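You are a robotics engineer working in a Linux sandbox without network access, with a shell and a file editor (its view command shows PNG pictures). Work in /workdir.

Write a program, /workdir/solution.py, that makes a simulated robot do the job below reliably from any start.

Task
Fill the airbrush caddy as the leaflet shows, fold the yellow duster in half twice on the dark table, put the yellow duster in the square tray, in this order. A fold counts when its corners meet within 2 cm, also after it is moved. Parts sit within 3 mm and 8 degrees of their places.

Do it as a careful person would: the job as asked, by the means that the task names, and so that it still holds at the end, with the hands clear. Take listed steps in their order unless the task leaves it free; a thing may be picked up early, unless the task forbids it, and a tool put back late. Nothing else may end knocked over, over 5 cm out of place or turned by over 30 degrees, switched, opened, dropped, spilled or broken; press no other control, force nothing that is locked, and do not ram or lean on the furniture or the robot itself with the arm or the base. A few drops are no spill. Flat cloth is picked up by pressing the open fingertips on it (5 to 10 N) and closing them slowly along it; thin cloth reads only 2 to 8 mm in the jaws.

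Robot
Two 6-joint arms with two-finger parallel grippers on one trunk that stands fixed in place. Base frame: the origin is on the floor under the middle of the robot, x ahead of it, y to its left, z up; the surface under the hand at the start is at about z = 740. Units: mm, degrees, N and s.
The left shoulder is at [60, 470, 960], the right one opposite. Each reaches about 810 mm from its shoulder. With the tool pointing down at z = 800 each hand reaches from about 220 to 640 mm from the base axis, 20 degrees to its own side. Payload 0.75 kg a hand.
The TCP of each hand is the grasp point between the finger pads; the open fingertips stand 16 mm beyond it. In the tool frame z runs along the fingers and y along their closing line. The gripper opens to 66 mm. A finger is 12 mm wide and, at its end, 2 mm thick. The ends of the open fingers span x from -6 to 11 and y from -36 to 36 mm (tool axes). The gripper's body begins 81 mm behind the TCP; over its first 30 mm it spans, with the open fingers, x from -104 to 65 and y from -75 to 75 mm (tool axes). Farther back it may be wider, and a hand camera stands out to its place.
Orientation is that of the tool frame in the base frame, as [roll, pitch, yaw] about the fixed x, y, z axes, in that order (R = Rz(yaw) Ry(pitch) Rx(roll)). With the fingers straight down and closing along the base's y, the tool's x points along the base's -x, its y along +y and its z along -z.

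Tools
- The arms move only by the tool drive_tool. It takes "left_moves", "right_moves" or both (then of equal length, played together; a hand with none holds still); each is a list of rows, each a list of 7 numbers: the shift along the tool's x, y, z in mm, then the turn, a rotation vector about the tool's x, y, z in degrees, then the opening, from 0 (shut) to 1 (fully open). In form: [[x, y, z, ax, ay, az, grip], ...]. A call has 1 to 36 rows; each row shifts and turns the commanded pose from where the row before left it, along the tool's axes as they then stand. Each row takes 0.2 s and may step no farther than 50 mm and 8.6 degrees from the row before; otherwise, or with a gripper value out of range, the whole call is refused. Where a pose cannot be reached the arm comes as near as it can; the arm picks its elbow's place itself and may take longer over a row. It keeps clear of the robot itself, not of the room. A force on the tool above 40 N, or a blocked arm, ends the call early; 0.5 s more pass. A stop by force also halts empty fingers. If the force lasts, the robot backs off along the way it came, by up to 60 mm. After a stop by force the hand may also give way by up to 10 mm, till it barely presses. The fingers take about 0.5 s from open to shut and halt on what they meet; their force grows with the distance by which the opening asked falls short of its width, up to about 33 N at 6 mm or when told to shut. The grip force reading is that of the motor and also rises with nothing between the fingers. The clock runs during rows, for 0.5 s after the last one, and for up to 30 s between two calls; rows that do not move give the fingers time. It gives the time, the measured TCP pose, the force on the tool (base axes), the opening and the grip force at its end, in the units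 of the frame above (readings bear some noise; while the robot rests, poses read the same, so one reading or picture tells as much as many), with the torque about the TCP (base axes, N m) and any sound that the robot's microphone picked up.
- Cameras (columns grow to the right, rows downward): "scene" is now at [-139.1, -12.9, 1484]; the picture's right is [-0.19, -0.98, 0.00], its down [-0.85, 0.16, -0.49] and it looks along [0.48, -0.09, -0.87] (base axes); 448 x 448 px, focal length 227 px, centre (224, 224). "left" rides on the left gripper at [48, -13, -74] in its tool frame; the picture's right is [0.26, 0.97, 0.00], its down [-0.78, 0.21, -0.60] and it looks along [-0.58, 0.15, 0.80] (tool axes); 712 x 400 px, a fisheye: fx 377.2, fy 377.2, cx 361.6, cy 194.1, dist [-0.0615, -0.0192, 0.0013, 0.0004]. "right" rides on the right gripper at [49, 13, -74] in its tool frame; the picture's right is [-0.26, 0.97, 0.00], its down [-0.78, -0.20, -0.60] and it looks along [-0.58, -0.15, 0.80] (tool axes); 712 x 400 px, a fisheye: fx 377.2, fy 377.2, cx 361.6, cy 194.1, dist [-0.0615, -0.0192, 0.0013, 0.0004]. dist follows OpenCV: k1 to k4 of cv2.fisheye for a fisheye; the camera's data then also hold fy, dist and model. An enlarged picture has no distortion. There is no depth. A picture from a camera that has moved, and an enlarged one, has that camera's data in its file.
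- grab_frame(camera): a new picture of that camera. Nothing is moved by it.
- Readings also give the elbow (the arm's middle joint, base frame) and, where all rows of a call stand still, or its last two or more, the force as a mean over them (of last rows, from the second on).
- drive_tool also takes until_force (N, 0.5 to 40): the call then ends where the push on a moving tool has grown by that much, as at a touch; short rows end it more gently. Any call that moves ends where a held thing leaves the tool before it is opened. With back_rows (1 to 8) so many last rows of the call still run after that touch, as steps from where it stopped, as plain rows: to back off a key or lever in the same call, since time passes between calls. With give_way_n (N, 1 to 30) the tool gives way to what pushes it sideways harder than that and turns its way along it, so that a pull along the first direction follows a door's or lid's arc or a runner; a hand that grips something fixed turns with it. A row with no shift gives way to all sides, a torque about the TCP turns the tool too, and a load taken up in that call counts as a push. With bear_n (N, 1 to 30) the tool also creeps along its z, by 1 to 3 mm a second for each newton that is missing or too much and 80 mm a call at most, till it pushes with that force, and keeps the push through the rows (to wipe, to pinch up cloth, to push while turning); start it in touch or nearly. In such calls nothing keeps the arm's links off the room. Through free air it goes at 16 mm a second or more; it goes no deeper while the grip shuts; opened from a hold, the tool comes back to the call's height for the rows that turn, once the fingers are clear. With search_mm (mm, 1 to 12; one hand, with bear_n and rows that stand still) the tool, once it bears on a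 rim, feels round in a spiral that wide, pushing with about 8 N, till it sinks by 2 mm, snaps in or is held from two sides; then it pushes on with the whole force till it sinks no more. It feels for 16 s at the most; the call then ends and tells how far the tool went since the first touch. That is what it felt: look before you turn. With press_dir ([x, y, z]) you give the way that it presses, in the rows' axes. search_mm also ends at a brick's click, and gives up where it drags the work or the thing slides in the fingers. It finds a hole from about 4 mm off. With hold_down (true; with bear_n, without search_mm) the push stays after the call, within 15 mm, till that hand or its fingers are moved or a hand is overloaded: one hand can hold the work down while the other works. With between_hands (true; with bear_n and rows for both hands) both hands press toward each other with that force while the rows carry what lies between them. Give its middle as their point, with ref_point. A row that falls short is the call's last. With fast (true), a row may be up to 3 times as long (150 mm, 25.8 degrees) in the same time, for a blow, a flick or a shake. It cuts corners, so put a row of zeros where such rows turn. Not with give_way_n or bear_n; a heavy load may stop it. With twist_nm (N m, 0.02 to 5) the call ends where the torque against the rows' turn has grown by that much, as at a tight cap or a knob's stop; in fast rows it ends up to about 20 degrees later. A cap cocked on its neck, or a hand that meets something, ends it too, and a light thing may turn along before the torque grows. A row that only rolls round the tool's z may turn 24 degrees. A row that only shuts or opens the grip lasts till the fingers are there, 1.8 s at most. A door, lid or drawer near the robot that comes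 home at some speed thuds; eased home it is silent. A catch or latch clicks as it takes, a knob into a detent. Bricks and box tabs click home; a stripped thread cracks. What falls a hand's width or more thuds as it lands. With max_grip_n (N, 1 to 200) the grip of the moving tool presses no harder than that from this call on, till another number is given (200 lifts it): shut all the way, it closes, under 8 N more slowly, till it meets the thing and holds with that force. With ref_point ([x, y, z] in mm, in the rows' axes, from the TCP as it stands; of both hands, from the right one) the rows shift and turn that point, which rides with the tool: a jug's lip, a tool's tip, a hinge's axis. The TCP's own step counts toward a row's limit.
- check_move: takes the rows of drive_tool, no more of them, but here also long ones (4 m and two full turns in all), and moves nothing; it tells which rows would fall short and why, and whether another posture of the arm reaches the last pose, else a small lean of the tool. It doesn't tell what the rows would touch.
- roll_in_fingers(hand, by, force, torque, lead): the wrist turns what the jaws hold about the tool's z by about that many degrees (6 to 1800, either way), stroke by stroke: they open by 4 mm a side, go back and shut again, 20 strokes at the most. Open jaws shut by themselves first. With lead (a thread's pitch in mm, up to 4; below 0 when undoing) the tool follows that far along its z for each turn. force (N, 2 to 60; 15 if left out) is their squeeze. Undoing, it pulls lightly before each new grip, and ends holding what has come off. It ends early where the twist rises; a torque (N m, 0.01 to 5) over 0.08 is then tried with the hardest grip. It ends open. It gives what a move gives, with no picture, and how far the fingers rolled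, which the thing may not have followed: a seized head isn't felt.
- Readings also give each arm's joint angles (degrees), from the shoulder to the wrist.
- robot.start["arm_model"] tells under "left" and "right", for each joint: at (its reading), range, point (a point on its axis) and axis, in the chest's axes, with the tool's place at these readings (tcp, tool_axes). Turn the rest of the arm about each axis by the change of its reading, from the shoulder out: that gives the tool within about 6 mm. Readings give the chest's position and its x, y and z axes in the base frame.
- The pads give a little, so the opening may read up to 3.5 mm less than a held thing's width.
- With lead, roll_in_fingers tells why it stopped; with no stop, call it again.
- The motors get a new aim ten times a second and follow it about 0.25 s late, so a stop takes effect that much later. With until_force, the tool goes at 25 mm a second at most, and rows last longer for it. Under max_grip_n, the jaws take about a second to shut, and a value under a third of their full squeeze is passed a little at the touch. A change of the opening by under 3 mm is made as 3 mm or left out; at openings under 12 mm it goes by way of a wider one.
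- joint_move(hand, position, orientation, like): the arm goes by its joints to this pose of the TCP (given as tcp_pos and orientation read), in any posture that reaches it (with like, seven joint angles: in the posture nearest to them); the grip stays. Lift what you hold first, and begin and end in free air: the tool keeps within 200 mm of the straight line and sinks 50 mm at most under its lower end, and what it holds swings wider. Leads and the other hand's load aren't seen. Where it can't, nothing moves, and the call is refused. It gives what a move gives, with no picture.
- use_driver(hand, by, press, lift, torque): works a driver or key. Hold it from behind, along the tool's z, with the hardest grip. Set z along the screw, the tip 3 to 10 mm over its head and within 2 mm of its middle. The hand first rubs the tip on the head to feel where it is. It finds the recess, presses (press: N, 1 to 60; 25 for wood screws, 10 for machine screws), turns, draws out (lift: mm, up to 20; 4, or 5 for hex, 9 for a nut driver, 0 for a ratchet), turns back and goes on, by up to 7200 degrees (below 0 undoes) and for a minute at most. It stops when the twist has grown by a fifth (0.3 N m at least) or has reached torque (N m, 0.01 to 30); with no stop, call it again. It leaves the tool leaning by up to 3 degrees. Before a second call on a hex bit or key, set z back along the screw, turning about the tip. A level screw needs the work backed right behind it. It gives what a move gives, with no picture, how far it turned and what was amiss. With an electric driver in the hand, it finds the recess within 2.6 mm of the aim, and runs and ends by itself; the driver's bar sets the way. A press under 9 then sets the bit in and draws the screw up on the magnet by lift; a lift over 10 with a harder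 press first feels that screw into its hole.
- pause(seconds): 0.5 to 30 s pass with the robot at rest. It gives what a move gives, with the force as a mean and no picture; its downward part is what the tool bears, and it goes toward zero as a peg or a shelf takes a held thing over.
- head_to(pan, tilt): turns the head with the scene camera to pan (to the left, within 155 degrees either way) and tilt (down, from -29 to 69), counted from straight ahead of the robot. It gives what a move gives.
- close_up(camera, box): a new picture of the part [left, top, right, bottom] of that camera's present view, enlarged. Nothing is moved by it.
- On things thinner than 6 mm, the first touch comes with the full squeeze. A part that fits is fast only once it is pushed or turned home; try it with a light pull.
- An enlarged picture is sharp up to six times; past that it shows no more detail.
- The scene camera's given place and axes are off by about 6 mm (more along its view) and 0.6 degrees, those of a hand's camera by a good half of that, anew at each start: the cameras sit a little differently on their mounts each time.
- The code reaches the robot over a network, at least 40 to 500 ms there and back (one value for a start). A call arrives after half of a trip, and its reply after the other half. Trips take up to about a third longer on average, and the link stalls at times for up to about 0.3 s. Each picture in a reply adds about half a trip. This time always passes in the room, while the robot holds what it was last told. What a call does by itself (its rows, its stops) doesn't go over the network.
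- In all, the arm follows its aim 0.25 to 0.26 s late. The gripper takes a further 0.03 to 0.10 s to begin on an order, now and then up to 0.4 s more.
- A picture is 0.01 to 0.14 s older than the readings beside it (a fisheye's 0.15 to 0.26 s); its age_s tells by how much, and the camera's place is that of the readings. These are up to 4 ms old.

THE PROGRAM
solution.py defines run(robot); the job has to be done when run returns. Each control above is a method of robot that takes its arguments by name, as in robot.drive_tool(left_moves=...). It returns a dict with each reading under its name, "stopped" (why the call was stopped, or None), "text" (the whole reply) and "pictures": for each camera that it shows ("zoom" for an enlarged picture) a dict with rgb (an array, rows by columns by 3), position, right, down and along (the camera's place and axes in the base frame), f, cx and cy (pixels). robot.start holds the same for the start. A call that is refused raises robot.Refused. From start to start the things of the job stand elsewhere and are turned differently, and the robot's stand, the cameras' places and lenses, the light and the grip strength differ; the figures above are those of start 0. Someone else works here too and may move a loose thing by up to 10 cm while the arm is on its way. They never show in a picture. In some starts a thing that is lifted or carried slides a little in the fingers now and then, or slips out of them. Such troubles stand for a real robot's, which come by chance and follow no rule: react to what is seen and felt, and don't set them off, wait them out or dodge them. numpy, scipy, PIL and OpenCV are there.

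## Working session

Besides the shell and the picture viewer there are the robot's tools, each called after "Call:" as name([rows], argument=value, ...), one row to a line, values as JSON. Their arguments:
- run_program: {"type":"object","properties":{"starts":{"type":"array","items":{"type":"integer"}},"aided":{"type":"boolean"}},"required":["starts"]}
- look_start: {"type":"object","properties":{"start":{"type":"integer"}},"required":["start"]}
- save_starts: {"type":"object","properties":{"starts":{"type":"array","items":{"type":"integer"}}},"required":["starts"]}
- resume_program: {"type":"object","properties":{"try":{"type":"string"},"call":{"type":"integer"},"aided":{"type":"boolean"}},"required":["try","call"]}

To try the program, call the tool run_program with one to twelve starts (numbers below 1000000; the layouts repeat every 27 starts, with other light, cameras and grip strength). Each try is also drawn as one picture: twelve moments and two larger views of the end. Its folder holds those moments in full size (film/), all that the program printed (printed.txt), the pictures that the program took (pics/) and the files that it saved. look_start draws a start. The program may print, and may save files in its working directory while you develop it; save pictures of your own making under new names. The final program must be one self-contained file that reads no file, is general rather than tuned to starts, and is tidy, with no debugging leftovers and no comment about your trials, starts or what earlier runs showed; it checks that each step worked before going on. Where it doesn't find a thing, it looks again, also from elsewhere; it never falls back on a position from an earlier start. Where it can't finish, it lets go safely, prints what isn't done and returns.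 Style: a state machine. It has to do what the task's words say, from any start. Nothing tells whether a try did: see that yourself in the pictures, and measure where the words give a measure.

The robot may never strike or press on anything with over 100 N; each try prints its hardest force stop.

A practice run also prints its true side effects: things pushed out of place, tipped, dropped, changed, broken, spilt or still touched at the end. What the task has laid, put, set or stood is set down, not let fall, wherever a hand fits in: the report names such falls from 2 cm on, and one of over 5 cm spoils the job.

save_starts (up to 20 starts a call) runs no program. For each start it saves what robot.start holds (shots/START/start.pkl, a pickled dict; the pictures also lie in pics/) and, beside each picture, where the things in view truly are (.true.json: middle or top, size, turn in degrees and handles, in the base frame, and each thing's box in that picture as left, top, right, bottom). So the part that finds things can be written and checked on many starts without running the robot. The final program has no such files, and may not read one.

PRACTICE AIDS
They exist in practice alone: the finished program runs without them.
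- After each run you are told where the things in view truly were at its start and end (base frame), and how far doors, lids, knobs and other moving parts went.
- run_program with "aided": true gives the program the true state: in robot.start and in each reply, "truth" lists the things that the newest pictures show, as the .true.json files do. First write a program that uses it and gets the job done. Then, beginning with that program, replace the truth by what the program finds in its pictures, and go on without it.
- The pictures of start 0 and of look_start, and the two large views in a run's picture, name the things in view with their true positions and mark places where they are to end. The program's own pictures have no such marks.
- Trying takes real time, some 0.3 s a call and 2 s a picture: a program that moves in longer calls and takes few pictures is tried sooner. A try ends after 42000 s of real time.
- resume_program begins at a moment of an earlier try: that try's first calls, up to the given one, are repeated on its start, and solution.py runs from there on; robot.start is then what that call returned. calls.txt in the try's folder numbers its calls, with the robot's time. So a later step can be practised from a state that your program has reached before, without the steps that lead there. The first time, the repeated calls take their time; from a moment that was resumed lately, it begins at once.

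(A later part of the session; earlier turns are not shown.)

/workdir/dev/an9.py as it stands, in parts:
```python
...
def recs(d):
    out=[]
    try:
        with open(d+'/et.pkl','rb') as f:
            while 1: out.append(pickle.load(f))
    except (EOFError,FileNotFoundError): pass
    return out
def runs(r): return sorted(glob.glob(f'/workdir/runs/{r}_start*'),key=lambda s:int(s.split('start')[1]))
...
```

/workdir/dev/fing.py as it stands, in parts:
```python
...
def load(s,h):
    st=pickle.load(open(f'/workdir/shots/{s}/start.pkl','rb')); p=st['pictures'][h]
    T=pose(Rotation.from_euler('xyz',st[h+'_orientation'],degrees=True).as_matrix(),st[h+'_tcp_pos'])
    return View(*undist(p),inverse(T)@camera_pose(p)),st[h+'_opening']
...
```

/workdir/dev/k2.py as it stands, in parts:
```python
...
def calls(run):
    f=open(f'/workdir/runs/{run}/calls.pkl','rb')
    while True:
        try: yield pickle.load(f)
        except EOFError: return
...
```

```bash
cd /workdir && cat dev/hooks.py dev/drv/util.py dev/drv/c8.py dev/an10.py dev/dry7.py; cat /tmp/t.py
```

```text
# ======================================================== dev hooks
import pickle, time, os
np.set_printoptions(linewidth=200, suppress=True, precision=2)
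_LOG = []
_state = {'n': 0, 'calls': 0, 'pics': 0, 't': 0}
def note(*a):
    with open('notes.txt', 'a') as f:
        print(f"[{_state['calls']} {_state['t']:.0f}s]", *[np.round(x, 2) if isinstance(x, (np.ndarray, float, list)) else x for x in a], file=f)
def _overlay(view, thing, T, others, tag):
    im = (255 * (view.rgb[:, :, ::-1] / 255) ** .75).astype('u1').copy()
    for TT, col in ((thing.T, (255, 255, 0)), (T, (255, 0, 255))):
        p, _ = view.outline(thing.at(TT), others)
        for u, v in view.project(carry(TT, p))[::1 if TT is T else 3] - .5: cv2.circle(im, (int(u * 16), int(v * 16)), 18, col, -1, cv2.LINE_AA, 4)
    _state['n'] += 1; os.makedirs('ov', exist_ok=True); name = f"{_state['calls']:03d}_{_state['n']:03d}"
    cv2.putText(im, name + ' ' + tag, (5, 22), 0, .7, (0, 255, 0), 2); cv2.imwrite(f'ov/{name}.jpg', im)
_search = search
def search(thing, view, doubt, others=()):
    f = _search(thing, view, doubt, others)
    note('  search', thing.name, twist_between(thing.T, f.T), round(f.found, 2), f.count)
    _overlay(view, thing, f.T, others, f'{thing.name} {f.found:.2f}')
    return f
_call = Link.call
def _logged(self, control, **k):
    r = _call(self, control, **k); _state['calls'] += 1; _state['t'] = r.get('time_s', _state['t'])
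    if r.get('stopped'): note('STOPPED', r['stopped'])
    if control == 'drive_tool': [note('TEXT', l[:200]) for l in r['text'].split('\n') if any(w in l for w in ('reach', 'heard', 'sound'))]
    with open('calls.pkl', 'ab') as f: pickle.dump((control, k, dict(r)), f)
    return r
Link.call = _logged
def truth_things(reply):
    t = reply.get('truth') or []
    return {x['name']: x for x in (t['things'] if isinstance(t, dict) else t)}

_find = Finder.find
def _find_logged(self, names):
    t0 = time.process_time(); found = _find(self, names); v = self.view
    _state['n'] += 1; name = f"{_state['calls']:03d}_{_state['n']:03d}"; os.makedirs('ov', exist_ok=True)
    pickle.dump(dict(rgb=v.rgb, f=v.f, centre=v.centre, T=v.T, balance=v.balance, hand=v.hand and (v.hand.shape.half * 2 - 1, v.hand.T), caddy=self.world.caddy.T,
                     parts={n: p.T for n, p in self.world.parts.items()}, names=names), open(f'ov/{name}.pkl', 'wb'))
    im = (255 * (v.rgb[:, :, ::-1] / 255) ** .75).astype('u1').copy()
    for t in found.values():
        for u, w in v.project(carry(t.T, v.outline(t)[0])) - .5: cv2.circle(im, (int(u * 16), int(w * 16)), 14, (255, 0, 255), -1, cv2.LINE_AA, 4)
        rival = max([m for m, o in self.all if o.name == t.name and (norm(o.middle - t.middle) > 8 or angle(o.T[:3, 2], t.T[:3, 2]) > 30)] + [0])
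        if len(names) < 3 or not t.plain or t.merit < .9 or rival > t.merit - .1:
            note('  found', t.name, t.middle, t.T[:3, 2], round(t.merit, 2), np.array(t.why), 'rival', round(rival, 2))
    cv2.putText(im, name + ' find', (5, 22), 0, .7, (0, 255, 0), 2); cv2.imwrite(f'ov/{name}.jpg', im)
    note('FIND', len(found), 'of', len(names), str([n for n in names if n not in found]), round(time.process_time() - t0), 's')
    return found
Finder.find = _find_logged
def _freeze(o):
    for k in ('AIRBRUSH', 'CADDY', 'BOARD', 'TRAY'):
        if o is globals()[k]: return ('@', k)
    for k in KIT:
        if o is KIT[k][0]: return ('@kit', k)
    if isinstance(o, (Link, Planner)): return ('@' + type(o).__name__,)
    if globals().get(type(o).__name__) is type(o) and hasattr(o, '__dict__') and not isinstance(o, dict): return ('@obj', type(o).__name__, _freeze(o.__dict__))
    if type(o) is dict: return {k: _freeze(v) for k, v in o.items()}
    if type(o) is list: return [_freeze(v) for v in o]
    return o
def _thaw(o, link):
    if type(o) is tuple and o and isinstance(o[0], str) and o[0][0] == '@':
        if o[0] == '@': return globals()[o[1]]
        if o[0] == '@kit': return KIT[o[1]][0]
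        if o[0] == '@Link': return link
        if o[0] == '@Planner': return None
        x = object.__new__(globals()[o[1]]); x.__dict__.update(_thaw(o[2], link)); return x
    if type(o) is dict: return {k: _thaw(v, link) for k, v in o.items()}
    if type(o) is list: return [_thaw(v, link) for v in o]
    return o
def save_job(job, tag):
    os.makedirs('jobs', exist_ok=True); pickle.dump((_freeze(job), dict(_state)), open(f"jobs/{_state['calls']}.pkl", 'wb')); note('STATE', tag)
def load_job(robot, path):
    frozen, state = pickle.load(open(path, 'rb')); link = Link(robot); job = _thaw(frozen, link); _state.update(state)
    job.world.__dict__.pop('floors', 0); job.world.set_caddy(job.world.caddy.T); job.planner = Planner(job.world, job.arms); return job

def dump(rgb, tag):
    _state['n'] += 1; os.makedirs('ov', exist_ok=True); name = f"{_state['calls']:03d}_{_state['n']:03d}"
    im = rgb[:, :, ::-1].copy(); cv2.putText(im, name + ' ' + tag, (5, 22), 0, .6, (0, 255, 0), 2); cv2.imwrite(f'ov/{name}_c_{tag.replace(" ", "_")}.jpg', im)
def tell(r, tag):
    d = truth_things(r).get('yellow duster')
    if d:
        c = np.array(d['own_corners'])
        note('TRUTH', tag, str(c.astype(int).tolist()), d.get('lies_open'), d.get('top_z'), 'pairs', norm(c[0] - c[3]), norm(c[1] - c[2]), 'all', norm(c[:, None] - c).max())
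def handsnap(arm, tag, points=None):
    v = arm.look(frame_at(carry(arm.T, (0, 0, 16)), 55) if points is None else points); dump(v.rgb, tag); return v
def cloth_look(job, tag):
    view = job.look_over(job.world.duster.middle - 100 * Y); tell(_last[0], tag)
    pickle.dump(dict(rgb=view.rgb, f=view.f, centre=view.centre, T=view.T, balance=view.balance), open(f'{tag}.pkl', 'wb'))
    job.world.duster = d = Cloth(view); note('cloth', d.corners[:, :2].ravel(), d.area, d.whole)
    dump(job.head.glance(frame_at(d.middle, 140)).rgb, tag); return view
_last = [None]; _job = [None]; _call2 = Link.call
def _keep(self, c, **k):
    _last[0] = r = _call2(self, c, **k); return r
Link.call = _keep
def snap(job, tag, half=160):
    dump(job.head.glance(frame_at((job.world.tray.middle if 'tray' in _state else job.world.duster.middle) + 40 * Z - 20 * X, half)).rgb, tag); tell(_last[0], tag)
def wall(tag): note('WALL', tag, time.strftime('%H:%M:%S'))
def clear_duster(robot):
    wall('start'); job = Job(robot); job.survey(); d = job.world.duster
    hull = cv2.convexHull(np.float32(d.outline[:, :2]))
    on = [n for n, p in job.world.parts.items() if cv2.pointPolygonTest(hull, tuple(map(float, p.middle[:2])), True) > -38]
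    note('ON', str(on))
    Job.waiting = property(lambda self: [n for n in self.PARTS if n in on and n not in self.placed and self.failures[n] < 4])
    job.run(job.fill); cloth_look(job, 'cleared')
    job.alone(job.arms[0]); calibrate_over_duster(job.world, job.arms[0], 2); job.alone(job.arms[1])
    return job

def quiet(f):
    import traceback
    try: f()
    except Exception as e: note('CRASH', traceback.format_exc()[-700:])
Job.finish = lambda self: None

_stage = ['']
def mark(view, tag, points):
    im = view.rgb.copy()
    for k, (u, v) in enumerate(view.project(np.array(points))): cv2.circle(im, (int(np.clip(u, -99, 9999)), int(np.clip(v, -99, 9999))), 5, [(0, 255, 255), (255, 0, 255), (255, 0, 0), (255, 0, 0)][k], 2)
    dump(im, f'{_stage[0]} {tag}')
def probe(tag, arms=(), extra=None):
    job = _job[0]; tag = f'{_stage[0]} {tag}'
    if not arms: dump(job.head.glance(frame_at(at_height(np.mean([tips(a) for a in job.arms if not a.parked] or [job.world.duster.middle], 0), 60), 170)).rgb, tag)
    for arm in arms: dump(arm.look(frame_at(at_height(tips(arm), 5), 50)).rgb, tag)
    record(job, tag, extra)
def record(job, tag, extra=None):
    tell(_last[0], tag); d = truth_things(_last[0]).get('yellow duster')
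    with open('et.pkl', 'ab') as f: pickle.dump(dict(tag=tag, c=d and np.array(d['own_corners']) + job.offset, top=d and d.get('top_z'), tips=np.array([tips(a) for a in job.arms]), T=[a.T for a in job.arms], jaws=[a.opening for a in job.arms], P=dict(P), extra=extra), f)
def stages(job):
    world = job.world; _job[0] = job; wall('cloth')
    world.tray = find_tray(cloth_look(job, 'flat')); save_job(job, 'flat')
    job.offset = (world.duster.corners.mean(0) - np.mean(truth_things(_last[0])['yellow duster']['own_corners'], 0)) * (1, 1, 0); record(job, 'flat')
    for _stage[0], step, done in (('1', fold_once, 'half'), ('2', fold_again, 'quarter'), ('3', stow, 'stowed')):
        for attempt in range(2):
            try: step(job); break
            except Trouble as e:
                note('TROUBLE', str(e)); probe('trouble')
                low = max(tips(a)[2] for a in job.arms if not a.parked) < TABLE_Z + 40
                for a in job.arms:
                    if not a.parked: a.set_opening(44); quiet(lambda: withdraw(world, a))
                cloth_look(job, 'again')
                if not low: return
        cloth_look(job, done); record(job, done); wall(done); save_job(job, done)
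def run(robot):
    n = int(os.getcwd().split('start')[-1]); g = n // 27
    o = [32, 38][g % 2]
    k = dict(slope=[.5, .65, .8][g % 3], pat=(g // 3) % 2, stretch=[2, 6][(g // 6) % 2], iron=[-2, -4][(g // 2) % 2], share=[.5, .7][g % 2], opening=(0, o, o + 2, 0, 44)); P.update(k); note('P', str(k))
    quiet(lambda: stages(clear_duster(robot)))
from an9 import *
for d in runs(sys.argv[1]):
    R=recs(d)
    if not R: print(d,'none'); continue
    P=R[0]['P']; L=open(d+'/notes.txt').read().split('\n')
    print('==',d.split('start')[1],*[f'{k}={P[k]}' for k in sys.argv[3].split(',') if k],[l.split('] ',1)[1][8:60] for l in L if 'TROUBLE' in l or 'CRASH' in l])
    for r in R:
        c=r['c']
        if c is None or not re.match(sys.argv[2],r['tag']): continue
        if r['tag'][0] in '1h': print('  ',r['tag'].ljust(11),'bot y',v(c[[1,0],1]),'near',v(c[2]-c[1]),'far',v(c[3]-c[0]),'tipz',v(r['tips'][:,2]-740),np.round(r['jaws'],1).tolist() if max(r['jaws'])<20 else '')
        else: print('  ',r['tag'].ljust(11),v(c[0]),*[v(c[k]-c[0]) for k in(3,2,1)],'ALL',round(np.linalg.norm(c[:,None]-c,axis=-1).max()),np.round(r['jaws'],1).tolist() if min(r['jaws'])<20 else '')
from fake import *
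CENTRES={0:(422,-174),1:(472,-124),2:(472,-74),3:(472,-174),4:(422,-74),5:(522,-24),6:(422,-24),8:(522,26),9:(472,-24),10:(522,-124),18:(422,27),21:(422,-124),26:(522,-124)}
def fake_cloth(c,sx,sy,h=-1.3):
    d=object.__new__(Cloth); k=np.array([(-1,-1,0),(1,-1,0),(1,1,0),(-1,1,0)])*(sx/2,sy/2,0)@turn(Z*h).T+(*c,741); d.corners=k; d.middle=k.mean(0); d.area=sx*sy; d.whole=True
    d.outline=np.vstack([np.linspace(k[i],k[(i+1)%4],200) for i in range(4)]); d.heading=h; return d
G['record']=lambda *a:None
for k in('probe','mark','dump','save_job'): G[k]=lambda *a,**k:None
last={}
def cc(view,near,out,reach=0):
    if view is not None and view.hand is not None:
        arm=last['arm']; loc=carry(inverse(view.T),near); off=np.arctan2(norm(loc[:2]),loc[2]); L=arm.lens
        uv=unit(loc[:2])*off*(1+np.polyval([*L['dist'][::-1],0],off**2))*L['f']+(L['cx'],L['cy']); last.setdefault('v',[]).append(int(uv[1]))
    last['c']=near; return near
G['cloth_corner']=cc; G['cloth_rim']=lambda v,e:e[None]; Head.glance=lambda s,p:None
lk=Arm.look
def look(s,p): last['arm']=s; return lk(s,p)
Arm.look=look
lg=Pinch.let_go
def let(s): last['att']=s.attitudes.ravel().astype(int).tolist(); last['grip']=s.leans.astype(int).tolist(); lg(s)
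Pinch.let_go=let
exec(sys.argv[1]) if len(sys.argv)>1 else 0
for n,c in CENTRES.items():
    if len(sys.argv)>2 and str(n) not in sys.argv[2].split(','): continue
    open('notes.txt','w'); t0=time.time()
    f=Fake('005_start6'); f.width=2; job=Job(f); job.world=w=World(pose(None,(c[0]+130,c[1]+314,750))); w.tray=Thing('tray',TRAY,pose(None,(c[0],c[1]-271,740)))
    for name in Job.PARTS: w.parts[name]=Thing(name,shape_of(name),w.place(name))
    for a in job.arms: park(None,a)
    y=np.clip(-110,c[1]-271+175,c[1]+314-235); out=[]
    for step,d in((fold_once,fake_cloth((c[0]+12,c[1]+27) if n==26 else c,263,260)),(fold_again,fake_cloth((c[0]-15,y),260,133,0)),(stow,fake_cloth((c[0]-11,y),135,133,0))):
        w.duster=d; last.clear()
        try:
            step(job); out.append(f"{last['grip']}{last['att']} v{last.get('v')}")
        except Trouble as t:
            import traceback; out.append(f"FAIL {t} "+' '.join(x.name+str(x.lineno) for x in traceback.extract_tb(t.__traceback__)[1:5]))
        for a in job.arms: a.parked=False; park(None,a)
    print(n,c,' | '.join(out).replace(', ',','),round(f.t),round(time.time()-t0),flush=True)
import sys; sys.argv=['x','','none']; sys.path.insert(0,'/workdir/dev')
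src=open('/workdir/dev/dry7.py').read().replace("for k in('probe','mark','dump','save_job')","for k in('dump','save_job','tell')").replace("Head.glance=lambda s,p:None","Head.glance=lambda s,p:View(np.zeros((50,50,3),'u1'),100,(25,25),np.eye(4))").replace("view.hand is not None","view.hand is not None")
exec(src.replace("G['record']=lambda *a:None",''))
f=Fake('005_start6'); f.width=2; job=Job(f); c=(422,-124); job.world=w=World(pose(None,(c[0]+130,c[1]+314,750))); tray=Thing('tray',TRAY,pose(None,(c[0],c[1]-271,740)))
for a in job.arms: park(None,a)
cl={'flat':fake_cloth(c,263,260),'half':fake_cloth((407,-110),260,133,0),'quarter':fake_cloth((411,-110),135,133,0),'stowed':fake_cloth((411,-390),135,133,0)}
def look_(job,tag):
    for a in job.arms: park(job.world,a)
    job.world.duster=cl[tag]
G['cloth_look']=look_; G['find_tray']=lambda v:tray; w.duster=cl['flat']
stages(job); print(open('notes.txt').read()[-900:])
```

```bash
cd /workdir && sed -n 268,325p src/35_scene.py; sed -n 1,28p src/50_plan.py; cat dev/an9.py dev/ov.py; ls runs | cut -c1-3 | uniq -c | tr '\n' ' '
```

```text
def cloth_corner(view, near, outward, reach=50):
    """The duster's corner that points outward, sought round a place."""
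    rim, outward = cloth_rim(view, near, reach), unit(outward)
    along = rim @ outward
    corner = rim[along > along.max() - 1].mean(0) + outward
    if abs(corner - near).max() > reach - 3 or not view.visible(corner + np.outer((2, 4), outward), []).all():
        raise Trouble("the duster's corner is not seen")
    return corner


class Cloth:
    """The duster's outline and corners as a view shows them, taken to lie at one height."""

    def __init__(self, view, height=TABLE_Z + 1):
        rim, self.area = yellow_outline(view, (150, -800), (850, 700), height)
        if self.area < 6000:
            raise Trouble('the duster is not seen')
        self.whole = view.covers(view.project(rim), 6).all()
        self.middle = rim.mean(0)
        self.outline = rim + unit(rim - self.middle) * 0.5
        self.heading = (cv2.minAreaRect(np.float32(rim[:, :2]))[2] + 45) % 90 - 45
        # Near right, far right, far left, near left.
        self.corners = np.array([self.outline[np.argmax(self.outline @ towards(self.heading + diagonal))]
                                 for diagonal in (-135, -45, 45, 135)])

    def edge_near(self, point, outward):
        """Where a line through a point leaves the duster."""
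        offsets = self.outline - point
        along = offsets @ outward
        return point + outward * along[norm(offsets - np.outer(along, outward)) < 5].max(initial=-99)

    def landmark(self):
        smooth = sum(np.roll(self.outline, k, 0) for k in range(-2, 3))[::4] / 5
        return Thing('duster', Flat(smooth - self.middle), pose(position=self.middle), spread([1.5, 1.5, 1], 0.3))


def find_tray(view):
    """The tray, as a light square on dark ground."""
    low, step, half = np.array([150, -800]), 4.0, 42
    flat, covered = view.from_above(low, (850, 700), TABLE_Z + 12, step)
    image = tones(flat) - view.balance
    light = np.clip(image[..., 0] - 2 * abs(image[..., 2] - 0.12) + 0.25, 0, 0.4) / 0.4
    cells = np.dstack(np.meshgrid(*[np.arange(-half, half + 1) * step] * 2, [0], indexing='ij'))
    best = (-1, None)
    for heading in range(-45, 45, 5):
        out = abs(cells @ turn(Z * heading)).max(-1)
        inside, border = np.float32(out < 92), np.float32((out > 108) & (out < 120))
        score = (cv2.filter2D(np.float32(light * covered), -1, inside / inside.sum())
                 - cv2.filter2D(np.float32(np.where(covered, light, 0.7)), -1, border / border.sum()))
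        cell = np.unravel_index(score.argmax(), score.shape)
        if score[cell] > best[0]:
            best = (score[cell], pose(turn(Z * heading), (*(low + np.array(cell) * step), TABLE_Z)))
    note('tray match', best[0], best[1][:3, 3])  # dev
    if best[0] < 0.5:
        raise Trouble('the tray is not seen')
    tray = Thing('tray', TRAY, best[1])
    found = search(tray, view, spread([4, 4, 0.3], [0.1, 0.1, 2]))
    return tray.at(found.T) if found.found > 0.5 else tray


# ---------------------------------------------------------------- planning

class World:
    """What is known of the table and the things on it."""

    def __init__(self, caddy):
        self.parts, self.duster, self.tray = {}, None, None
        self.set_caddy(caddy)

    def set_caddy(self, caddy):
        self.caddy = Thing('caddy', CADDY, caddy, spread(0.15, 0.08))
        self.board = Thing('board', BOARD, caddy @ BOARD_FROM_CADDY)
        self.table = Thing('table', Block((-2000, -2000, 0), (2000, 2000, TABLE_Z)), np.eye(4))
        # The hands stay off the wall behind the caddy, the leaflet stand beside it and the robot's own base.
        self.walls = [Thing('wall', Block((175, -2000, -10), (900, 2000, 900)), caddy),
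                      Thing('leaflet', Block((14, -560, -10), (200, -155, 225)), caddy),
                      Thing('robot', Block((-500, -2000, 0), (168, 2000, 890)), np.eye(4))]

    @property
    def floors(self):
        """What things may stand on."""
        return [self.table, self.board, self.caddy] + ([self.tray] if self.tray else [])

    def place(self, name):
        """The pose of a part when it is in the caddy."""
        if name == 'airbrush':
import pickle,glob,sys,re,numpy as np
np.set_printoptions(linewidth=200,suppress=True,precision=0)
def recs(d):
    out=[]
    try:
        with open(d+'/et.pkl','rb') as f:
            while 1: out.append(pickle.load(f))
    except (EOFError,FileNotFoundError): pass
    return out
def runs(r): return sorted(glob.glob(f'/workdir/runs/{r}_start*'),key=lambda s:int(s.split('start')[1]))
def v(a): return '('+','.join(f'{x:.0f}' for x in a)+')'
if __name__=='__main__':
  for d in runs(sys.argv[1]):
    R=recs(d); P=R[0]['P']; print('==',d.split('start')[1],*[f'{k}={P[k]}' for k in sys.argv[3].split(',')]); L=open(d+'/notes.txt').read().split('\n')
    print('   ',[l.split('] ',1)[1][:70] for l in L if 'TROUBLE' in l or 'STOPPED' in l and 'held' not in l or 'not seen' in l or 'CRASH' in l])
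    for r in R:
        c=r['c']
        if c is None or not re.match(sys.argv[2],r['tag']): continue
        if r['tag'][0] in '1h': print('  ',r['tag'].ljust(9),'near',v(c[2]-c[1]),'far',v(c[3]-c[0]),' c2-tip',v(c[2]-r['tips'][0]),v(c[3]-r['tips'][1]),np.round(r['jaws'],1).tolist())
        else: print('  ',r['tag'].ljust(9),v(c[0]),*[v(c[k]-c[0]) for k in(3,2,1)],'ALL',round(np.linalg.norm(c[:,None]-c,axis=-1).max()),np.round(r['jaws'],1).tolist())
import sys,glob,cv2,numpy as np
# usage: ov.py size run:pattern ...
size=int(sys.argv[1]); ims=[]
for a in sys.argv[2:]:
    r,pats=a.split(':')
    for p in pats.split(','):
        for f in sorted(glob.glob(f'/workdir/runs/{r}/ov/{p}*.jpg')): ims.append(cv2.resize(cv2.imread(f),(size,size),interpolation=cv2.INTER_AREA))
cols=min(len(ims),2000//size); ims+=[ims[0]*0]*(-len(ims)%cols)
cv2.imwrite('/workdir/dev/a.png',np.vstack([np.hstack(ims[i:i+cols]) for i in range(0,len(ims),cols)]))
      1 003       1 004       4 005       3 006       1 007       3 008       1 009       2 010       1 011       1 012       1 013       1 014       6 015       9 016      12 017      12 018      12 019      12 020 
```

```bash
cd /workdir/dev && python an10.py 020 '1 laid|1 opened|1 smoothed|half|2 before|2 laid|2 opened|2 smoothed|quarter|stowed' slope,opening | cut -c1-170
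```

```text
== 48 slope=0.65 opening=(0, 38, 40, 0, 44) ['the hands do not reach the duster', 'the move was stopped: a pose was not reached']
   1 laid      bot y (-45,-57) near (0,-49,5) far (-2,-27,13) tipz (13,13) [2.0, 2.2]
   1 opened    bot y (-45,-57) near (4,10,0) far (-4,-1,16) tipz (28,23) 
   1 smoothed  bot y (-42,-62) near (3,11,0) far (-3,6,12) tipz (26,28) 
   half        bot y (-42,-62) near (3,11,0) far (-3,6,12) tipz (299,299) 
   2 before    (523,-62,741) (-3,6,12) (-255,31,0) (-258,20,0) ALL 259 
   quarter     (523,-62,741) (-3,6,12) (-256,28,0) (-258,19,0) ALL 259 
   stowed      (524,-377,762) (-6,-9,4) (-220,81,-13) (-220,82,-17) ALL 235 
== 75 slope=0.8 opening=(0, 32, 34, 0, 44) ['a pose is out of reach', 'the hands do not reach the duster', '^^^^^^^^^^^']
   1 laid      bot y (-47,-52) near (4,-33,12) far (-3,-28,13) tipz (11,13) [1.7, 2.2]
   1 opened    bot y (-48,-51) near (-3,-41,13) far (-9,-31,7) tipz (21,27) 
== 102 slope=0.5 opening=(0, 38, 40, 0, 44) ['a pose is out of reach', 'the move was stopped: stopped in row 18 (left hand):']
   1 laid      bot y (-58,-58) near (1,-42,4) far (-1,-26,13) tipz (13,13) [2.1, 2.2]
   1 opened    bot y (-58,-58) near (7,-39,21) far (-7,1,13) tipz (21,27) 
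== 129 slope=0.65 opening=(0, 32, 34, 0, 44) ['fill the fingers do not get round the large colour c', 'the hands do not reach the duster', 'the hands do not reach the dus
   1 laid      bot y (-49,-53) near (1,-44,6) far (0,-27,13) tipz (14,13) [2.1, 2.2]
   1 opened    bot y (-49,-53) near (4,8,1) far (-4,-2,15) tipz (31,23) 
   1 smoothed  bot y (-49,-54) near (5,8,0) far (-4,-1,14) tipz (28,28) 
   half        bot y (-49,-54) near (5,8,0) far (-4,-1,14) tipz (301,302) 
   quarter     (517,-54,741) (-4,-1,14) (-255,13,0) (-260,5,0) ALL 260 
   stowed      (537,-345,766) (-13,3,14) (-241,-12,-22) (-241,-10,-25) ALL 242 
== 156 slope=0.8 opening=(0, 38, 40, 0, 44) ['the hands do not reach the duster', '^^^^^^^^^^^']
   1 laid      bot y (-44,-53) near (2,-53,5) far (-1,-28,14) tipz (13,13) [2.2, 2.6]
   1 opened    bot y (-45,-52) near (6,5,2) far (-3,-11,16) tipz (31,27) 
   1 smoothed  bot y (-41,-55) near (7,6,2) far (-2,-2,12) tipz (27,29) 
   half        bot y (-41,-55) near (7,6,2) far (-2,-2,12) tipz (299,301) 
== 183 slope=0.5 opening=(0, 32, 34, 0, 44) []
   1 laid      bot y (-48,-38) near (2,-28,17) far (-2,-29,15) tipz (17,14) [1.6, 2.2]
   1 opened    bot y (-47,-38) near (-8,-5,10) far (-12,2,15) tipz (33,26) 
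   1 smoothed  bot y (-45,-44) near (-8,1,7) far (-12,9,13) tipz (29,25) 
   half        bot y (-45,-44) near (-8,1,7) far (-12,9,13) tipz (301,301) 
   2 before    (529,-44,741) (-12,9,13) (-267,0,7) (-259,-1,0) ALL 267 
   2 laid      (461,-44,741) (-12,10,11) (-31,2,17) (-78,-89,25) ALL 121 [2.2, 2.6]
   2 opened    (461,-43,741) (-12,8,12) (-3,-1,15) (-80,-92,22) ALL 124 
   2 smoothed  (458,-43,741) (-12,10,12) (9,-1,11) (-74,-89,20) ALL 121 
   quarter     (458,-43,741) (-12,10,12) (9,-1,11) (-74,-89,20) ALL 121 
   stowed      (477,-349,745) (-10,9,13) (10,-5,11) (-84,-84,18) ALL 123 
== 210 slope=0.65 opening=(0, 38, 40, 0, 44) ['the move was stopped: a pose was not reached', 'the move was stopped: a pose was not reached', 'ost recent call last):', "o
   1 laid      bot y (-54,-54) near (3,-45,7) far (3,-27,13) tipz (16,13) [1.9, 2.4]
   1 opened    bot y (-54,-54) near (15,10,0) far (2,-10,15) tipz (31,29) 
== 237 slope=0.8 opening=(0, 32, 34, 0, 44) ['a pose is out of reach', ', in look_over']
   1 laid      bot y (-54,-56) near (3,-48,10) far (2,-29,15) tipz (15,16) [2.0, 2.5]
   1 opened    bot y (-54,-56) near (6,8,1) far (-2,-8,16) tipz (21,38) 
== 264 slope=0.5 opening=(0, 38, 40, 0, 44) ['the move was stopped: a pose was not reached', 'the duster is not in the fingers', 'the move was stopped: a pose was not rea
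   1 laid      bot y (-53,-51) near (4,-36,17) far (0,-33,9) tipz (17,10) [2.2, 2.3]
   1 opened    bot y (-53,-51) near (2,-29,10) far (-6,-41,3) tipz (31,25) 
   half        bot y (-59,-54) near (0,-27,9) far (-7,-43,3) tipz (298,298) 
   2 before    (509,-54,741) (-7,-43,3) (-259,-32,8) (-259,-5,-1) ALL 261 
   quarter     (509,-54,741) (-7,-43,3) (-259,-32,8) (-259,-5,-1) ALL 261 
   stowed      (524,-362,757) (-7,9,3) (-223,73,-5) (-222,66,-16) ALL 235 
== 291 slope=0.65 opening=(0, 32, 34, 0, 44) []
   1 laid      bot y (-43,-38) near (2,-30,12) far (-2,-30,15) tipz (13,12) [1.8, 2.2]
   1 opened    bot y (-41,-39) near (3,7,8) far (-3,-6,15) tipz (23,27) 
   1 smoothed  bot y (-39,-42) near (2,9,8) far (-2,-2,13) tipz (27,26) 
   half        bot y (-39,-42) near (2,9,8) far (-2,-2,13) tipz (301,300) 
   2 before    (528,-42,741) (-2,-2,13) (-258,12,8) (-260,3,0) ALL 260 
   2 laid      (471,-33,741) (-2,1,12) (-39,14,31) (-37,4,13) ALL 52 [4.1, 2.7]
   2 opened    (473,-35,741) (-1,4,5) (-8,16,18) (-23,3,18) ALL 29 
   2 smoothed  (473,-35,741) (0,4,3) (-1,20,9) (-11,12,15) ALL 22 
   quarter     (473,-35,741) (0,4,3) (-1,20,9) (-11,12,15) ALL 22 
   stowed      (459,-341,745) (-2,4,3) (-3,20,8) (-13,6,15) ALL 22 
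== 318 slope=0.8 opening=(0, 38, 40, 0, 44) ['a pose is out of reach', 'the move was stopped: a pose was not reached']
   1 laid      bot y (-52,-54) near (5,-42,14) far (1,-28,14) tipz (15,12) [2.5, 2.2]
   1 opened    bot y (-52,-54) near (9,10,10) far (1,-14,15) tipz (18,31) 
   half        bot y (-85,-32) near (-13,-9,18) far (-4,0,14) tipz (299,297) 
   2 before    (274,-32,741) (-4,0,14) (5,-62,24) (18,-53,6) ALL 67 
   2 laid      (244,-105,751) (77,95,14) (136,5,14) (119,15,10) ALL 137 [2.2, 2.5]
   2 opened    (248,-107,751) (71,100,21) (159,27,-8) (128,15,8) ALL 161 
   2 smoothed  (277,-118,752) (13,86,1) (135,29,12) (120,32,5) ALL 139 
   quarter     (277,-118,752) (13,86,1) (141,34,3) (120,31,3) ALL 145 
   stowed      (349,-460,754) (25,80,4) (132,18,-4) (110,20,5) ALL 133 
== 345 slope=0.5 opening=(0, 32, 34, 0, 44) ['the duster is not in the fingers', 'the hands do not reach the duster', '^^^^^^^^^^^']
   1 laid      bot y (-36,-35) near (7,-30,12) far (-4,-28,15) tipz (12,13) [1.9, 2.2]
   1 opened    bot y (-37,-35) near (3,15,15) far (-6,2,15) tipz (31,29) 
   1 smoothed  bot y (-32,-39) near (3,18,3) far (-5,10,11) tipz (26,25) 
   half        bot y (-32,-39) near (3,18,3) far (-5,10,11) tipz (298,297) 
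```

```bash
cd /workdir/dev && sed -n '/def lay_on/,$p' 70_cloth_019.py | head -120; cat drv/c7.py | tail -8; python an9.py 019 '1 laid|1 opened|half' way 2>&1 | head -5; python - <<'E'
from an9 import *
for r in ('018','019'):
    for d in runs(r):
        R=recs(d)
        if R: print(d[-12:],{k:v for k,v in R[0]['P'].items()}); break
E
```

```text
    def lay_on(self, corners):
        """Bring the held corners down on the ones that lie ahead, and let go."""
        thickness = 4 * self.layers
        for short, height in ((50, 45), (16, 10)):
            self.go(self.over(corners, short, thickness + height), play=12, pace=0.3)
            corners, self.onward = self.corners_seen(corners), self.ahead * (28 + self.tab) + Z * 10
        self.go(self.over(corners, 0, thickness + 4), play=8, pace=0.15)
        probe('laid', self.arms, dict(corners=corners))  # dev
        self.let_go()

    def let_go(self):
        """Open the fingers wide, smooth out the kink that they leave, and draw them back."""
        widths, poses = np.linspace(8, 60, 6), self.poses
        ways = [np.array([shifted(T, (Z * abs(T[2, 1]) + self.ahead * P['follow']) * (width - 4) / 2) for width in widths]) for T in poses]
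        drive({arm: arm.route(way) for arm, way in zip(self.arms, ways)}, widths, False)
        probe('opened', self.arms)  # dev
        if P['sweep'] and self.layers < 4:
            self.through([shifted(self.poses, self.ahead * (self.tab + 28 * (1 - P['follow'])))], 0.2)
            probe('swept', self.arms)  # dev
        self.onward, up = Z * 5, self.points + Z * 50
        self.go(up, up + Z * 30 + [Y * 70 * arm.side for arm in self.arms], play=8)


def fold_once(job):
    """Take the duster up by its near edge, turn it, lay half of it down and the other half on that."""
    world, (left, right) = job.world, job.arms
    near_right, far_right, far_left, near_left = world.duster.corners
    span = (near_right + near_left - far_right - far_left) / 2
    length, width = norm(span), norm(near_left - near_right)
    lowest, highest = world.tray.middle[1] + 125 + length / 4, world.caddy.T[1, 3] - 170 - length / 4
    middle = np.array([world.caddy.T[0, 3] - 275 + width / 2, np.clip(-80 if P['flip'] else -30, lowest, highest), 0])
    pinch = Pinch(world, {left: -1, right: 1}, unit(span), (20, 4), 1)
    pinch.take(np.array([near_left, near_right]))

    hang, final = length - pinch.tab, Y if P['flip'] else -Y
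    spokes, edge = np.outer((-1, 1), X) * (pinch.span / 2 - 2), middle + final * length / 4
    start, turned = pinch.points, wrap(-90 - bearing(pinch.ahead))
    high = at_height(edge + final * 25, hang + 26)
    pinch.go(at_height(start, 110), high - X * 50 + spokes @ turn(-Z * turned).T, high + spokes, turned=turned)
    probe('turned')  # dev
    pinch.go(at_height(edge - final * 12 + spokes, hang - 14), at_height(edge - final * (length / 2 - 5) + spokes, length / 2 - 8), pace=0.3)
    if P['flip']:
        pinch.reverse()
    corners = at_height(edge + pinch.outward * width / 2, 1)
    view = job.head.glance(np.vstack([frame_at(corner, 60) for corner in corners]))
    before = corners.copy()  # dev
    try:
        corners = np.array([cloth_corner(view, corner, final + outward, 60) for corner, outward in zip(corners, pinch.outward)])
    except Trouble:
        note('corners not seen')  # dev
        pass
    mark(view, 'half down', [*before, *corners]); probe('half down', (), dict(corners=corners)); note('corners', corners.ravel(), (corners - before).ravel())  # dev
    pinch.lay_on(corners)


def fold_again(job):
    """Turn the near end of the halved duster over onto its far end."""
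    world, (left, right) = job.world, job.arms
    near_right, far_right, far_left, near_left = world.duster.corners
    span = (near_right + near_left - far_right - far_left) / 2
    pinch = Pinch(world, {left: -1, right: 1}, unit(span), (28, -20), 2)
    pinch.take(np.array([near_left, near_right]))
    pinch.reverse()
    height = norm(span) / 2 - 8
    pinch.go(at_height(pinch.points, height), pace=0.3)
    probe('risen')  # dev
    pinch.lay_on(np.array([far_left, far_right]) - pinch.ahead * (height - 62))


def stow(job):
    """Take the folded duster by a fold and lay it in the tray."""
    world, arm, tray = job.world, job.arms[1], job.world.tray
    near_right, far_right, far_left, near_left = world.duster.corners
    ends = np.array([near_right, near_left] if P['stow'] == 1 else [near_right, far_right])
    span = 2 * (ends.mean(0) - world.duster.corners.mean(0))
    pinch = Pinch(world, {arm: 1 if P['stow'] == 1 else -1}, unit(span), (0,), 4)
    pinch.take(world.duster.edge_near(ends.mean(0), unit(span))[None])
    hang, turned = norm(span) - pinch.tab, (bearing(tray.T[:3, 0]) - bearing(span) + 45) % 90 - 45
    ahead = turn(Z * turned) @ pinch.ahead
    goal = at_height(tray.middle + ahead * (norm(span) / 2 - pinch.tab + 12), Tray.FLOOR + 12)[None]
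    if P['stow'] == 1:
        pinch.go(at_height(pinch.points - pinch.ahead * 30, hang + 40), at_height(goal - ahead * (hang + 20), hang + 40), turned=turned)
        probe('over tray')  # dev
        pinch.go(at_height(goal - ahead * (hang - 15), hang - 5), goal, play=12, pace=0.3)
    else:
        pinch.go(at_height(pinch.points, 45), at_height(goal - ahead * 60, 45), turned=turned, pace=0.3)
        probe('over tray')  # dev
        pinch.go(goal, play=12, pace=0.25)
    probe('laid', pinch.arms)  # dev
    pinch.let_go()
                    if not a.parked: a.set_opening(50); quiet(lambda: withdraw(world, a))
                cloth_look(job, 'again')
                if not low: return
        cloth_look(job, done); record(job, done); wall(done); save_job(job, done)
def run(robot):
    n = int(os.getcwd().split('start')[-1]); g = n // 27
    k = dict(flip=bool(g % 2), follow=(g // 2) % 2, stow=1 if g % 2 == 0 or g % 3 == 0 else 2, opening=(0, [34, 40, 46][g % 3], [40, 46][(g // 3) % 2], 0, 50)); P.update(k); note('P', str(k))
    quiet(lambda: stages(clear_duster(robot)))
Traceback (most recent call last):
  File "/workdir/dev/an9.py", line 14, in <module>
    R=recs(d); P=R[0]['P']; print('==',d.split('start')[1],*[f'{k}={P[k]}' for k in sys.argv[3].split(',')]); L=open(d+'/notes.txt').read().split('\n')
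                                                                    ~^^^
KeyError: 'way'Traceback (most recent call last):
  File "<stdin>", line 5, in <module>
KeyError: 'P'
```

```bash
cd /workdir/dev && python an10.py 019 '1 laid|1 opened|1 swept|half|2 laid|2 opened|quarter' flip,follow,opening | cut -c1-150
```

```text
== 363 flip=True follow=0 opening=(0, 40, 40, 0, 50) ["the duster's edge is not where it was seen", "the duster's edge is not where it was seen"]
   1 laid      bot y (23,19) near (0,-43,2) far (-7,-39,9) tipz (3,7) [2.1, 2.1]
   1 opened    bot y (-5,-3) near (2,-28,15) far (-7,-26,15) tipz (2,15) 
   1 swept     bot y (52,54) near (0,-28,14) far (-6,-26,16) tipz (2,15) 
   half        bot y (53,54) near (0,-26,13) far (-6,-25,15) tipz (297,297) 
== 390 flip=False follow=1 opening=(0, 46, 40, 0, 50) []
   1 laid      bot y (-138,-130) near (4,49,5) far (-11,49,8) tipz (6,5) [3.1, 2.4]
   1 opened    bot y (-138,-133) near (-4,36,1) far (-11,30,2) tipz (12,3) 
   1 swept     bot y (-175,-166) near (-4,36,1) far (-11,31,2) tipz (11,2) 
   half        bot y (-173,-165) near (-4,37,0) far (-12,31,2) tipz (296,296) 
   2 laid      (477,-174,741) (-9,18,4) (-56,42,34) (-38,25,8) ALL 78 [3.8, 1.8]
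   2 opened    (477,-174,741) (-9,16,2) (11,44,12) (-31,26,19) ALL 47 
   quarter     (505,-164,741) (-12,12,2) (3,45,10) (-34,19,19) ALL 46 
== 417 flip=True follow=1 opening=(0, 34, 46, 0, 50) []
   1 laid      bot y (14,33) near (3,-34,1) far (-3,-39,10) tipz (2,7) [2.5, 2.5]
   1 opened    bot y (10,34) near (2,-19,13) far (-4,-28,17) tipz (2,15) 
   1 swept     bot y (34,59) near (2,-19,13) far (-4,-28,17) tipz (2,15) 
   half        bot y (37,58) near (2,-18,13) far (-4,-25,16) tipz (294,295) 
   2 laid      (485,47,741) (0,-16,12) (-45,-28,35) (-47,-16,13) ALL 64 [2.5, 3.1]
   2 opened    (490,51,741) (3,-13,7) (-50,-47,24) (-54,-47,7) ALL 73 
   quarter     (523,56,741) (3,-15,11) (-47,-43,23) (-53,-45,7) ALL 70 
== 444 flip=False follow=0 opening=(0, 40, 46, 0, 50) []
   1 laid      bot y (-133,-136) near (3,42,4) far (-4,42,7) tipz (5,4) [2.1, 2.4]
   1 opened    bot y (-108,-112) near (2,21,2) far (-2,38,2) tipz (11,3) 
   1 swept     bot y (-165,-166) near (2,22,2) far (-2,39,2) tipz (10,3) 
   half        bot y (-163,-168) near (2,23,2) far (-2,36,2) tipz (296,296) 
   2 laid      (463,-190,741) (2,30,4) (-18,47,27) (-30,30,17) ALL 57 [3.4, 2.6]
   2 opened    (463,-184,741) (-1,28,3) (14,55,12) (-34,25,25) ALL 58 
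   quarter     (485,-194,741) (7,23,2) (32,46,11) (-15,30,23) ALL 57 
== 471 flip=True follow=0 opening=(0, 46, 46, 0, 50) ["the duster's edge is not where it was seen", "the duster's edge is not where it was seen"]
   1 laid      bot y (11,-13) near (9,-51,11) far (-11,-40,7) tipz (2,6) [2.5, 2.5]
   1 opened    bot y (-16,-36) near (9,-48,12) far (-11,-42,9) tipz (2,10) 
   1 swept     bot y (46,28) near (8,-48,12) far (-9,-42,9) tipz (2,10) 
   half        bot y (48,28) near (0,-50,15) far (-12,-46,7) tipz (294,295) 
   quarter     (545,28,741) (-12,-46,7) (-258,-30,15) (-258,20,0) ALL 260 
== 498 flip=False follow=1 opening=(0, 34, 40, 0, 50) ["the duster's edge is not where it was seen"]
   1 laid      bot y (-133,-137) near (4,32,4) far (-3,33,9) tipz (5,5) [1.9, 2.2]
   1 opened    bot y (-133,-139) near (2,24,0) far (-3,31,4) tipz (11,4) 
   1 swept     bot y (-158,-162) near (1,24,0) far (-2,31,4) tipz (11,4) 
   half        bot y (-156,-163) near (3,22,2) far (-3,30,2) tipz (296,296) 
== 525 flip=True follow=1 opening=(0, 40, 40, 0, 50) []
   1 laid      bot y (17,25) near (3,-40,2) far (-5,-41,10) tipz (3,7) [2.5, 2.2]
   1 opened    bot y (15,28) near (6,-33,17) far (-4,-30,17) tipz (2,13) 
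   1 swept     bot y (43,57) near (5,-32,17) far (-4,-31,17) tipz (2,12) 
   half        bot y (44,55) near (3,-26,14) far (-4,-28,16) tipz (294,295) 
   2 laid      (454,74,741) (-3,-15,10) (-35,-30,34) (-32,-16,10) ALL 57 [2.5, 2.2]
   2 opened    (455,73,741) (-2,-20,14) (3,-30,24) (-32,-16,20) ALL 41 
   quarter     (468,74,741) (0,-17,11) (12,-26,2) (-18,-20,21) ALL 36 
== 552 flip=False follow=0 opening=(0, 46, 40, 0, 50) ['the move was stopped: a pose was not reached', 'the move was stopped: a pose was not reached',
   half        bot y (-80,-137) near (-109,95,7) far (-64,27,11) tipz (294,294) 
== 579 flip=True follow=0 opening=(0, 34, 46, 0, 50) ["the duster's edge is not where it was seen", "the duster's edge is not where it was seen"]
   1 laid      bot y (25,15) near (-1,-36,2) far (-6,-35,12) tipz (3,7) [2.1, 2.1]
   1 opened    bot y (-2,-11) near (1,-20,13) far (-7,-23,15) tipz (3,13) 
   1 swept     bot y (48,42) near (0,-20,13) far (-6,-24,16) tipz (2,13) 
   half        bot y (50,40) near (0,-20,13) far (-5,-22,15) tipz (292,297) 
   quarter     (541,40,741) (-5,-22,15) (-258,-10,13) (-258,10,0) ALL 259 
== 606 flip=False follow=1 opening=(0, 40, 46, 0, 50) ['fill the fingers do not get round the small colour c']
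   1 laid      bot y (-135,-136) near (7,38,4) far (-2,47,8) tipz (6,4) [2.4, 2.6]
   1 opened    bot y (-136,-134) near (6,34,1) far (-2,42,3) tipz (11,3) 
   1 swept     bot y (-168,-165) near (6,35,1) far (-1,43,3) tipz (11,3) 
   half        bot y (-166,-168) near (6,30,2) far (0,45,2) tipz (297,296) 
   2 laid      (504,-190,741) (1,40,6) (-41,51,30) (-43,32,13) ALL 72 [8.4, 2.4]
   2 opened    (508,-189,741) (1,36,3) (-3,53,16) (-44,26,19) ALL 55 
   quarter     (545,-186,741) (2,35,3) (-2,50,13) (-36,25,20) ALL 52 
== 633 flip=True follow=1 opening=(0, 46, 46, 0, 50) ["the duster's edge is not where it was seen"]
   1 laid      bot y (13,7) near (3,-48,3) far (-6,-45,9) tipz (3,6) [2.5, 2.7]
   1 opened    bot y (9,9) near (3,-44,6) far (-4,-45,10) tipz (3,11) 
   1 swept     bot y (45,44) near (4,-44,7) far (-5,-45,9) tipz (3,10) 
   half        bot y (48,43) near (3,-49,18) far (-6,-46,7) tipz (295,297) 
== 660 flip=False follow=0 opening=(0, 34, 40, 0, 50) ['fill the fingers do not get round the moisture trap', 'fill the fingers do not get round the m
   1 laid      bot y (-135,-121) near (-2,40,5) far (-8,35,8) tipz (6,5) [2.1, 2.1]
   1 opened    bot y (-111,-103) near (-2,28,1) far (-6,31,4) tipz (11,4) 
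   1 swept     bot y (-164,-153) near (-3,27,1) far (-7,31,4) tipz (11,3) 
   half        bot y (-164,-153) near (-2,28,1) far (-6,30,3) tipz (294,296) 
   2 laid      (465,-197,741) (1,18,7) (-26,53,30) (-28,36,6) ALL 66 [2.6, 2.1]
   2 opened    (468,-196,741) (-4,18,2) (17,64,15) (-37,30,15) ALL 68 
   quarter     (524,-192,741) (-5,18,3) (16,64,12) (-39,30,16) ALL 67 
```

```bash
cd /workdir/dev && cat fake.py | head -60; cat lib.py | head -30; python - <<'E'
import pickle,glob,re
for d in sorted(glob.glob('/workdir/runs/020_*')):
    with open(d+'/calls.pkl','rb') as f:
        n=0
        try:
            while 1:
                c,k,r=pickle.load(f); n+=1
                if c=='drive_tool' and ('body' in r['text'] or 'short by' in r['text']):
                    ls=[l for l in r['text'].split('\n') if 'body' in l or 'short by' in l]
                    print(d[-8:],n,r['left_tcp_pos'],r['left_orientation'],r['right_tcp_pos'],r['right_orientation'],ls[0][:210])
        except EOFError: pass
E
```

```text
import pickle,json,sys,os,time
os.environ.setdefault('OPENBLAS_NUM_THREADS','1')
os.makedirs('/tmp/fake',exist_ok=True); os.chdir('/tmp/fake'); open('notes.txt','w')
G={}; exec(compile(open('/workdir/solution.py').read(),'/workdir/solution.py','exec'),G); globals().update(G)
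class Fake:
    class Refused(Exception): pass
    def __init__(s,run):
        n=int(run.split('start')[1])%27; s.tiles=pickle.load(open(f'/workdir/dev/cache/{run}.pkl','rb'))[0]; s.k=-1
        s.start=pickle.load(open(f'/workdir/shots/{n}/start.pkl','rb')); s.r={k:v for k,v in s.start.items() if k!='pictures'}; s.aim={}; s.t=0; s.width=10; s.pics=0
        s.truth=[t for c in('scene','left','right') for t in json.load(open(f'/workdir/shots/{n}/pics/000_{c}.true.json'))['things']]
    def put(s,h,T):
        c=Chain(1 if h=='left' else -1); s.aim[h]=T; q=c.joints(T); assert abs(c.forward(q)-T).max()<8,('reach',q)
        old=np.delete(s.r[h+'_joint angles'],2); w=np.array([.3,.7,.5,.25,.15,.35]); b=np.array([0,1.2,.5,0,0,0])
        s.r[h+'_joint angles']=np.insert(np.clip(old,q+b-w,q+b+w),2,0)
    def rep(s,**k): return dict(s.r,stopped=None,text='',time_s=s.t,truth=s.truth,**k)
    def joint_move(s,hand,position,orientation,like=None): s.t+=2; s.put(hand,pose(Rotation.from_euler('xyz',orientation,degrees=True).as_matrix(),position)); return s.rep()
    def head_to(s,**k): return s.rep()
    def grab_frame(s,camera): return s.rep(pictures=s.start['pictures'])
    def close_up(s,camera,box):
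        if camera=='scene': s.k+=1; return s.rep(pictures={'zoom':s.tiles[s.k%6]})
        s.pics+=1; s.t+=.5; return s.rep(pictures={'zoom':dict(s.start['pictures'][camera],rgb=np.zeros((712,712,3),'u1'),cx=356,cy=356)})
    def drive_tool(s,**k):
        for h in('left','right'):
            rows=k.get(h+'_moves',[]); assert len(rows)<=36
            for r in rows:
                assert norm(r[:3])<=50 and norm(r[3:6])<=8.6
                s.put(h,s.aim[h]@pose(turn(r[3:6]),r[:3])); s.r[h+'_opening']=r[6]*66 or s.width
        s.t+=.2*max(len(k.get(h+'_moves',[])) for h in('left','right'))+.8
        return s.rep()
real=G['_search']
G['search']=lambda thing,view,doubt,others=():Fit(thing.T,np.eye(6)*50,1.,100)
em=View.edge_match
View.edge_match=lambda s,t,o=():em(s,t,o) if s.hand is None else 1
def ex(world,arm,name): hover(world,arm,world.parts[name].middle,130+world.parts[name].shape.reach); p=world.parts[name]; p.plain=True; p.T=pose(turn(Z*bearing(p.T[:3,0])),(*p.T[:2,3],756.3)) if name=='airbrush' and ex.n else p.T; ex.n+=name=='airbrush'
G['examine']=ex
G['pickle']=type('P',(),{'dump':lambda *a:0}); G['board_tones']=lambda v,w,f=board_tones:f(v,w) if v.hand is None else None; G['balance']=lambda v,r:setattr(v,'balance',r)
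init=Handler.__init__
def hi(s,w,m): init(s,w,m); s.arm.link.robot.width=m.width
Handler.__init__=hi
if __name__=='__main__':
    for n in sys.argv[1:]:
        ex.n=0; note('=====',n); f=Fake(n); t=time.time(); G['run'](f); print(n,'sim',round(f.t),'pics',f.pics,'cpu',round(time.time()-t))
import glob,os,sys,pickle,json
os.environ.setdefault('OPENBLAS_NUM_THREADS','1')
exec(compile(''.join(open(f).read() for f in sorted(glob.glob('/workdir/src/*.py'))),'/workdir/dev/_all.py','exec'))
np.set_printoptions(linewidth=200,suppress=True,precision=2)
def draw(view,things,others=(),k=1,box=None):
    im=cv2.resize((255*(view.rgb[:,:,::-1]/255)**.75).astype('u1'),None,fx=k,fy=k,interpolation=cv2.INTER_CUBIC)
    for t in things:
        p,tg=view.outline(t,[o for o in list(things)+list(others) if o is not t])
        for u,v in view.project(carry(t.T,p))*k-.5: cv2.circle(im,(int(u*16),int(v*16)),14,(255,0,255),-1,cv2.LINE_AA,4)
    if box is not None:
        b=(np.array(box)*k).astype(int); im=im[max(b[1],0):b[3],max(b[0],0):b[2]]
    return im
def sheet(ims,cols,size,path='/workdir/dev/a.png'):
    ims=[cv2.resize(i,size,interpolation=cv2.INTER_AREA) for i in ims]; ims+=[ims[0]*0]*(-len(ims)%cols)
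    cv2.imwrite(path,np.vstack([np.hstack(ims[i:i+cols]) for i in range(0,len(ims),cols)]))
def truth(s):
    th={}
    for c in ['scene','left','right']:
        for t in json.load(open(f'/workdir/shots/{s%27}/pics/000_{c}.true.json'))['things']: th[t['name']]=t
    return th
start210 111 [260.7, -97.6, 776.4] [174.9, 19.7, 175.3] [500.8, -96.6, 765.9] [-176.8, -5.7, -1.5] left hand out of reach, approached as far as the arm can: row 4 (row 4: the arm would meet the robot's body; short by 4.0 mm and 0.0 degrees)
start210 112 [260.9, -97.6, 776.3] [174.9, 19.7, 175.3] [502.7, -95.5, 763.4] [-176.3, -6.4, -1.6] left hand out of reach, approached as far as the arm can: row 1 (row 1: the arm would meet the robot's body; short by 3.0 mm and 0.0 degrees)
start210 115 [263.0, -97.3, 774.8] [175.2, 19.7, 175.7] [507.5, -91.0, 775.8] [-175.0, -7.9, -1.7] left hand out of reach, approached as far as the arm can: row 1 (row 1: the arm would meet the robot's body; short by 26.0 mm and 6.0 degrees)
start210 161 [285.7, -67.5, 771.2] [178.2, 32.1, 177.0] [394.9, -76.8, 777.0] [179.9, 25.7, -0.3] left hand out of reach, approached as far as the arm can: row 1 (row 1: the arm would meet the robot's body; short by 6.0 mm and 1.0 degrees)
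start210 164 [277.2, -70.4, 770.6] [178.2, 31.8, 176.4] [396.2, -77.5, 777.6] [179.9, 25.6, -0.4] left hand out of reach, approached as far as the arm can: row 1 (row 1: the arm would meet the robot's body; short by 7.0 mm and 0.0 degrees)
start264 113 [256.6, -101.0, 770.6] [178.4, 16.1, 176.3] [500.2, -100.1, 764.6] [-178.5, -2.8, -1.4] left hand out of reach, approached as far as the arm can: row 1 (row 1: the arm would meet the robot's body; short by 4.0 mm and 0.0 degrees)
start264 119 [259.0, -94.1, 759.9] [-177.1, 16.2, 178.0] [508.4, -88.9, 785.3] [178.2, -5.6, -0.7] left hand out of reach, approached as far as the arm can: row 1 (row 1: the arm would meet the robot's body; short by 21.0 mm and 4.0 degrees)
start264 179 [253.3, -45.1, 781.7] [173.8, 31.3, 84.8] [260.0, -168.3, 783.7] [-175.1, 37.4, -87.7] left hand out of reach, approached as far as the arm can: row 4 (row 4: the arm would meet the robot's body; short by 6.0 mm and 0.0 degrees)
start264 207 [259.6, -63.7, 767.9] [173.9, 27.4, 85.1] [260.9, -152.3, 774.3] [-174.7, 41.2, -87.8] right hand out of reach, approached as far as the arm can: row 1 (row 1: the arm would meet the robot's body; short by 9.0 mm and 1.0 degrees)
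start318 153 [276.6, -61.4, 774.0] [-176.7, 24.3, 179.1] [384.1, -57.2, 777.3] [-165.7, 32.4, 7.7] left hand out of reach, approached as far as the arm can: row 1 (row 1: the arm would meet the robot's body; short by 7.0 mm and 1.0 degrees)
_start48 164 [276.1, -31.5, 761.8] [170.6, 43.6, 76.3] [260.6, -146.4, 761.5] [-177.2, 15.1, -95.8] right hand out of reach, approached as far as the arm can: row 4 (row 4: the arm would meet the robot's body; short by 11.0 mm and 2.0 degrees)
```

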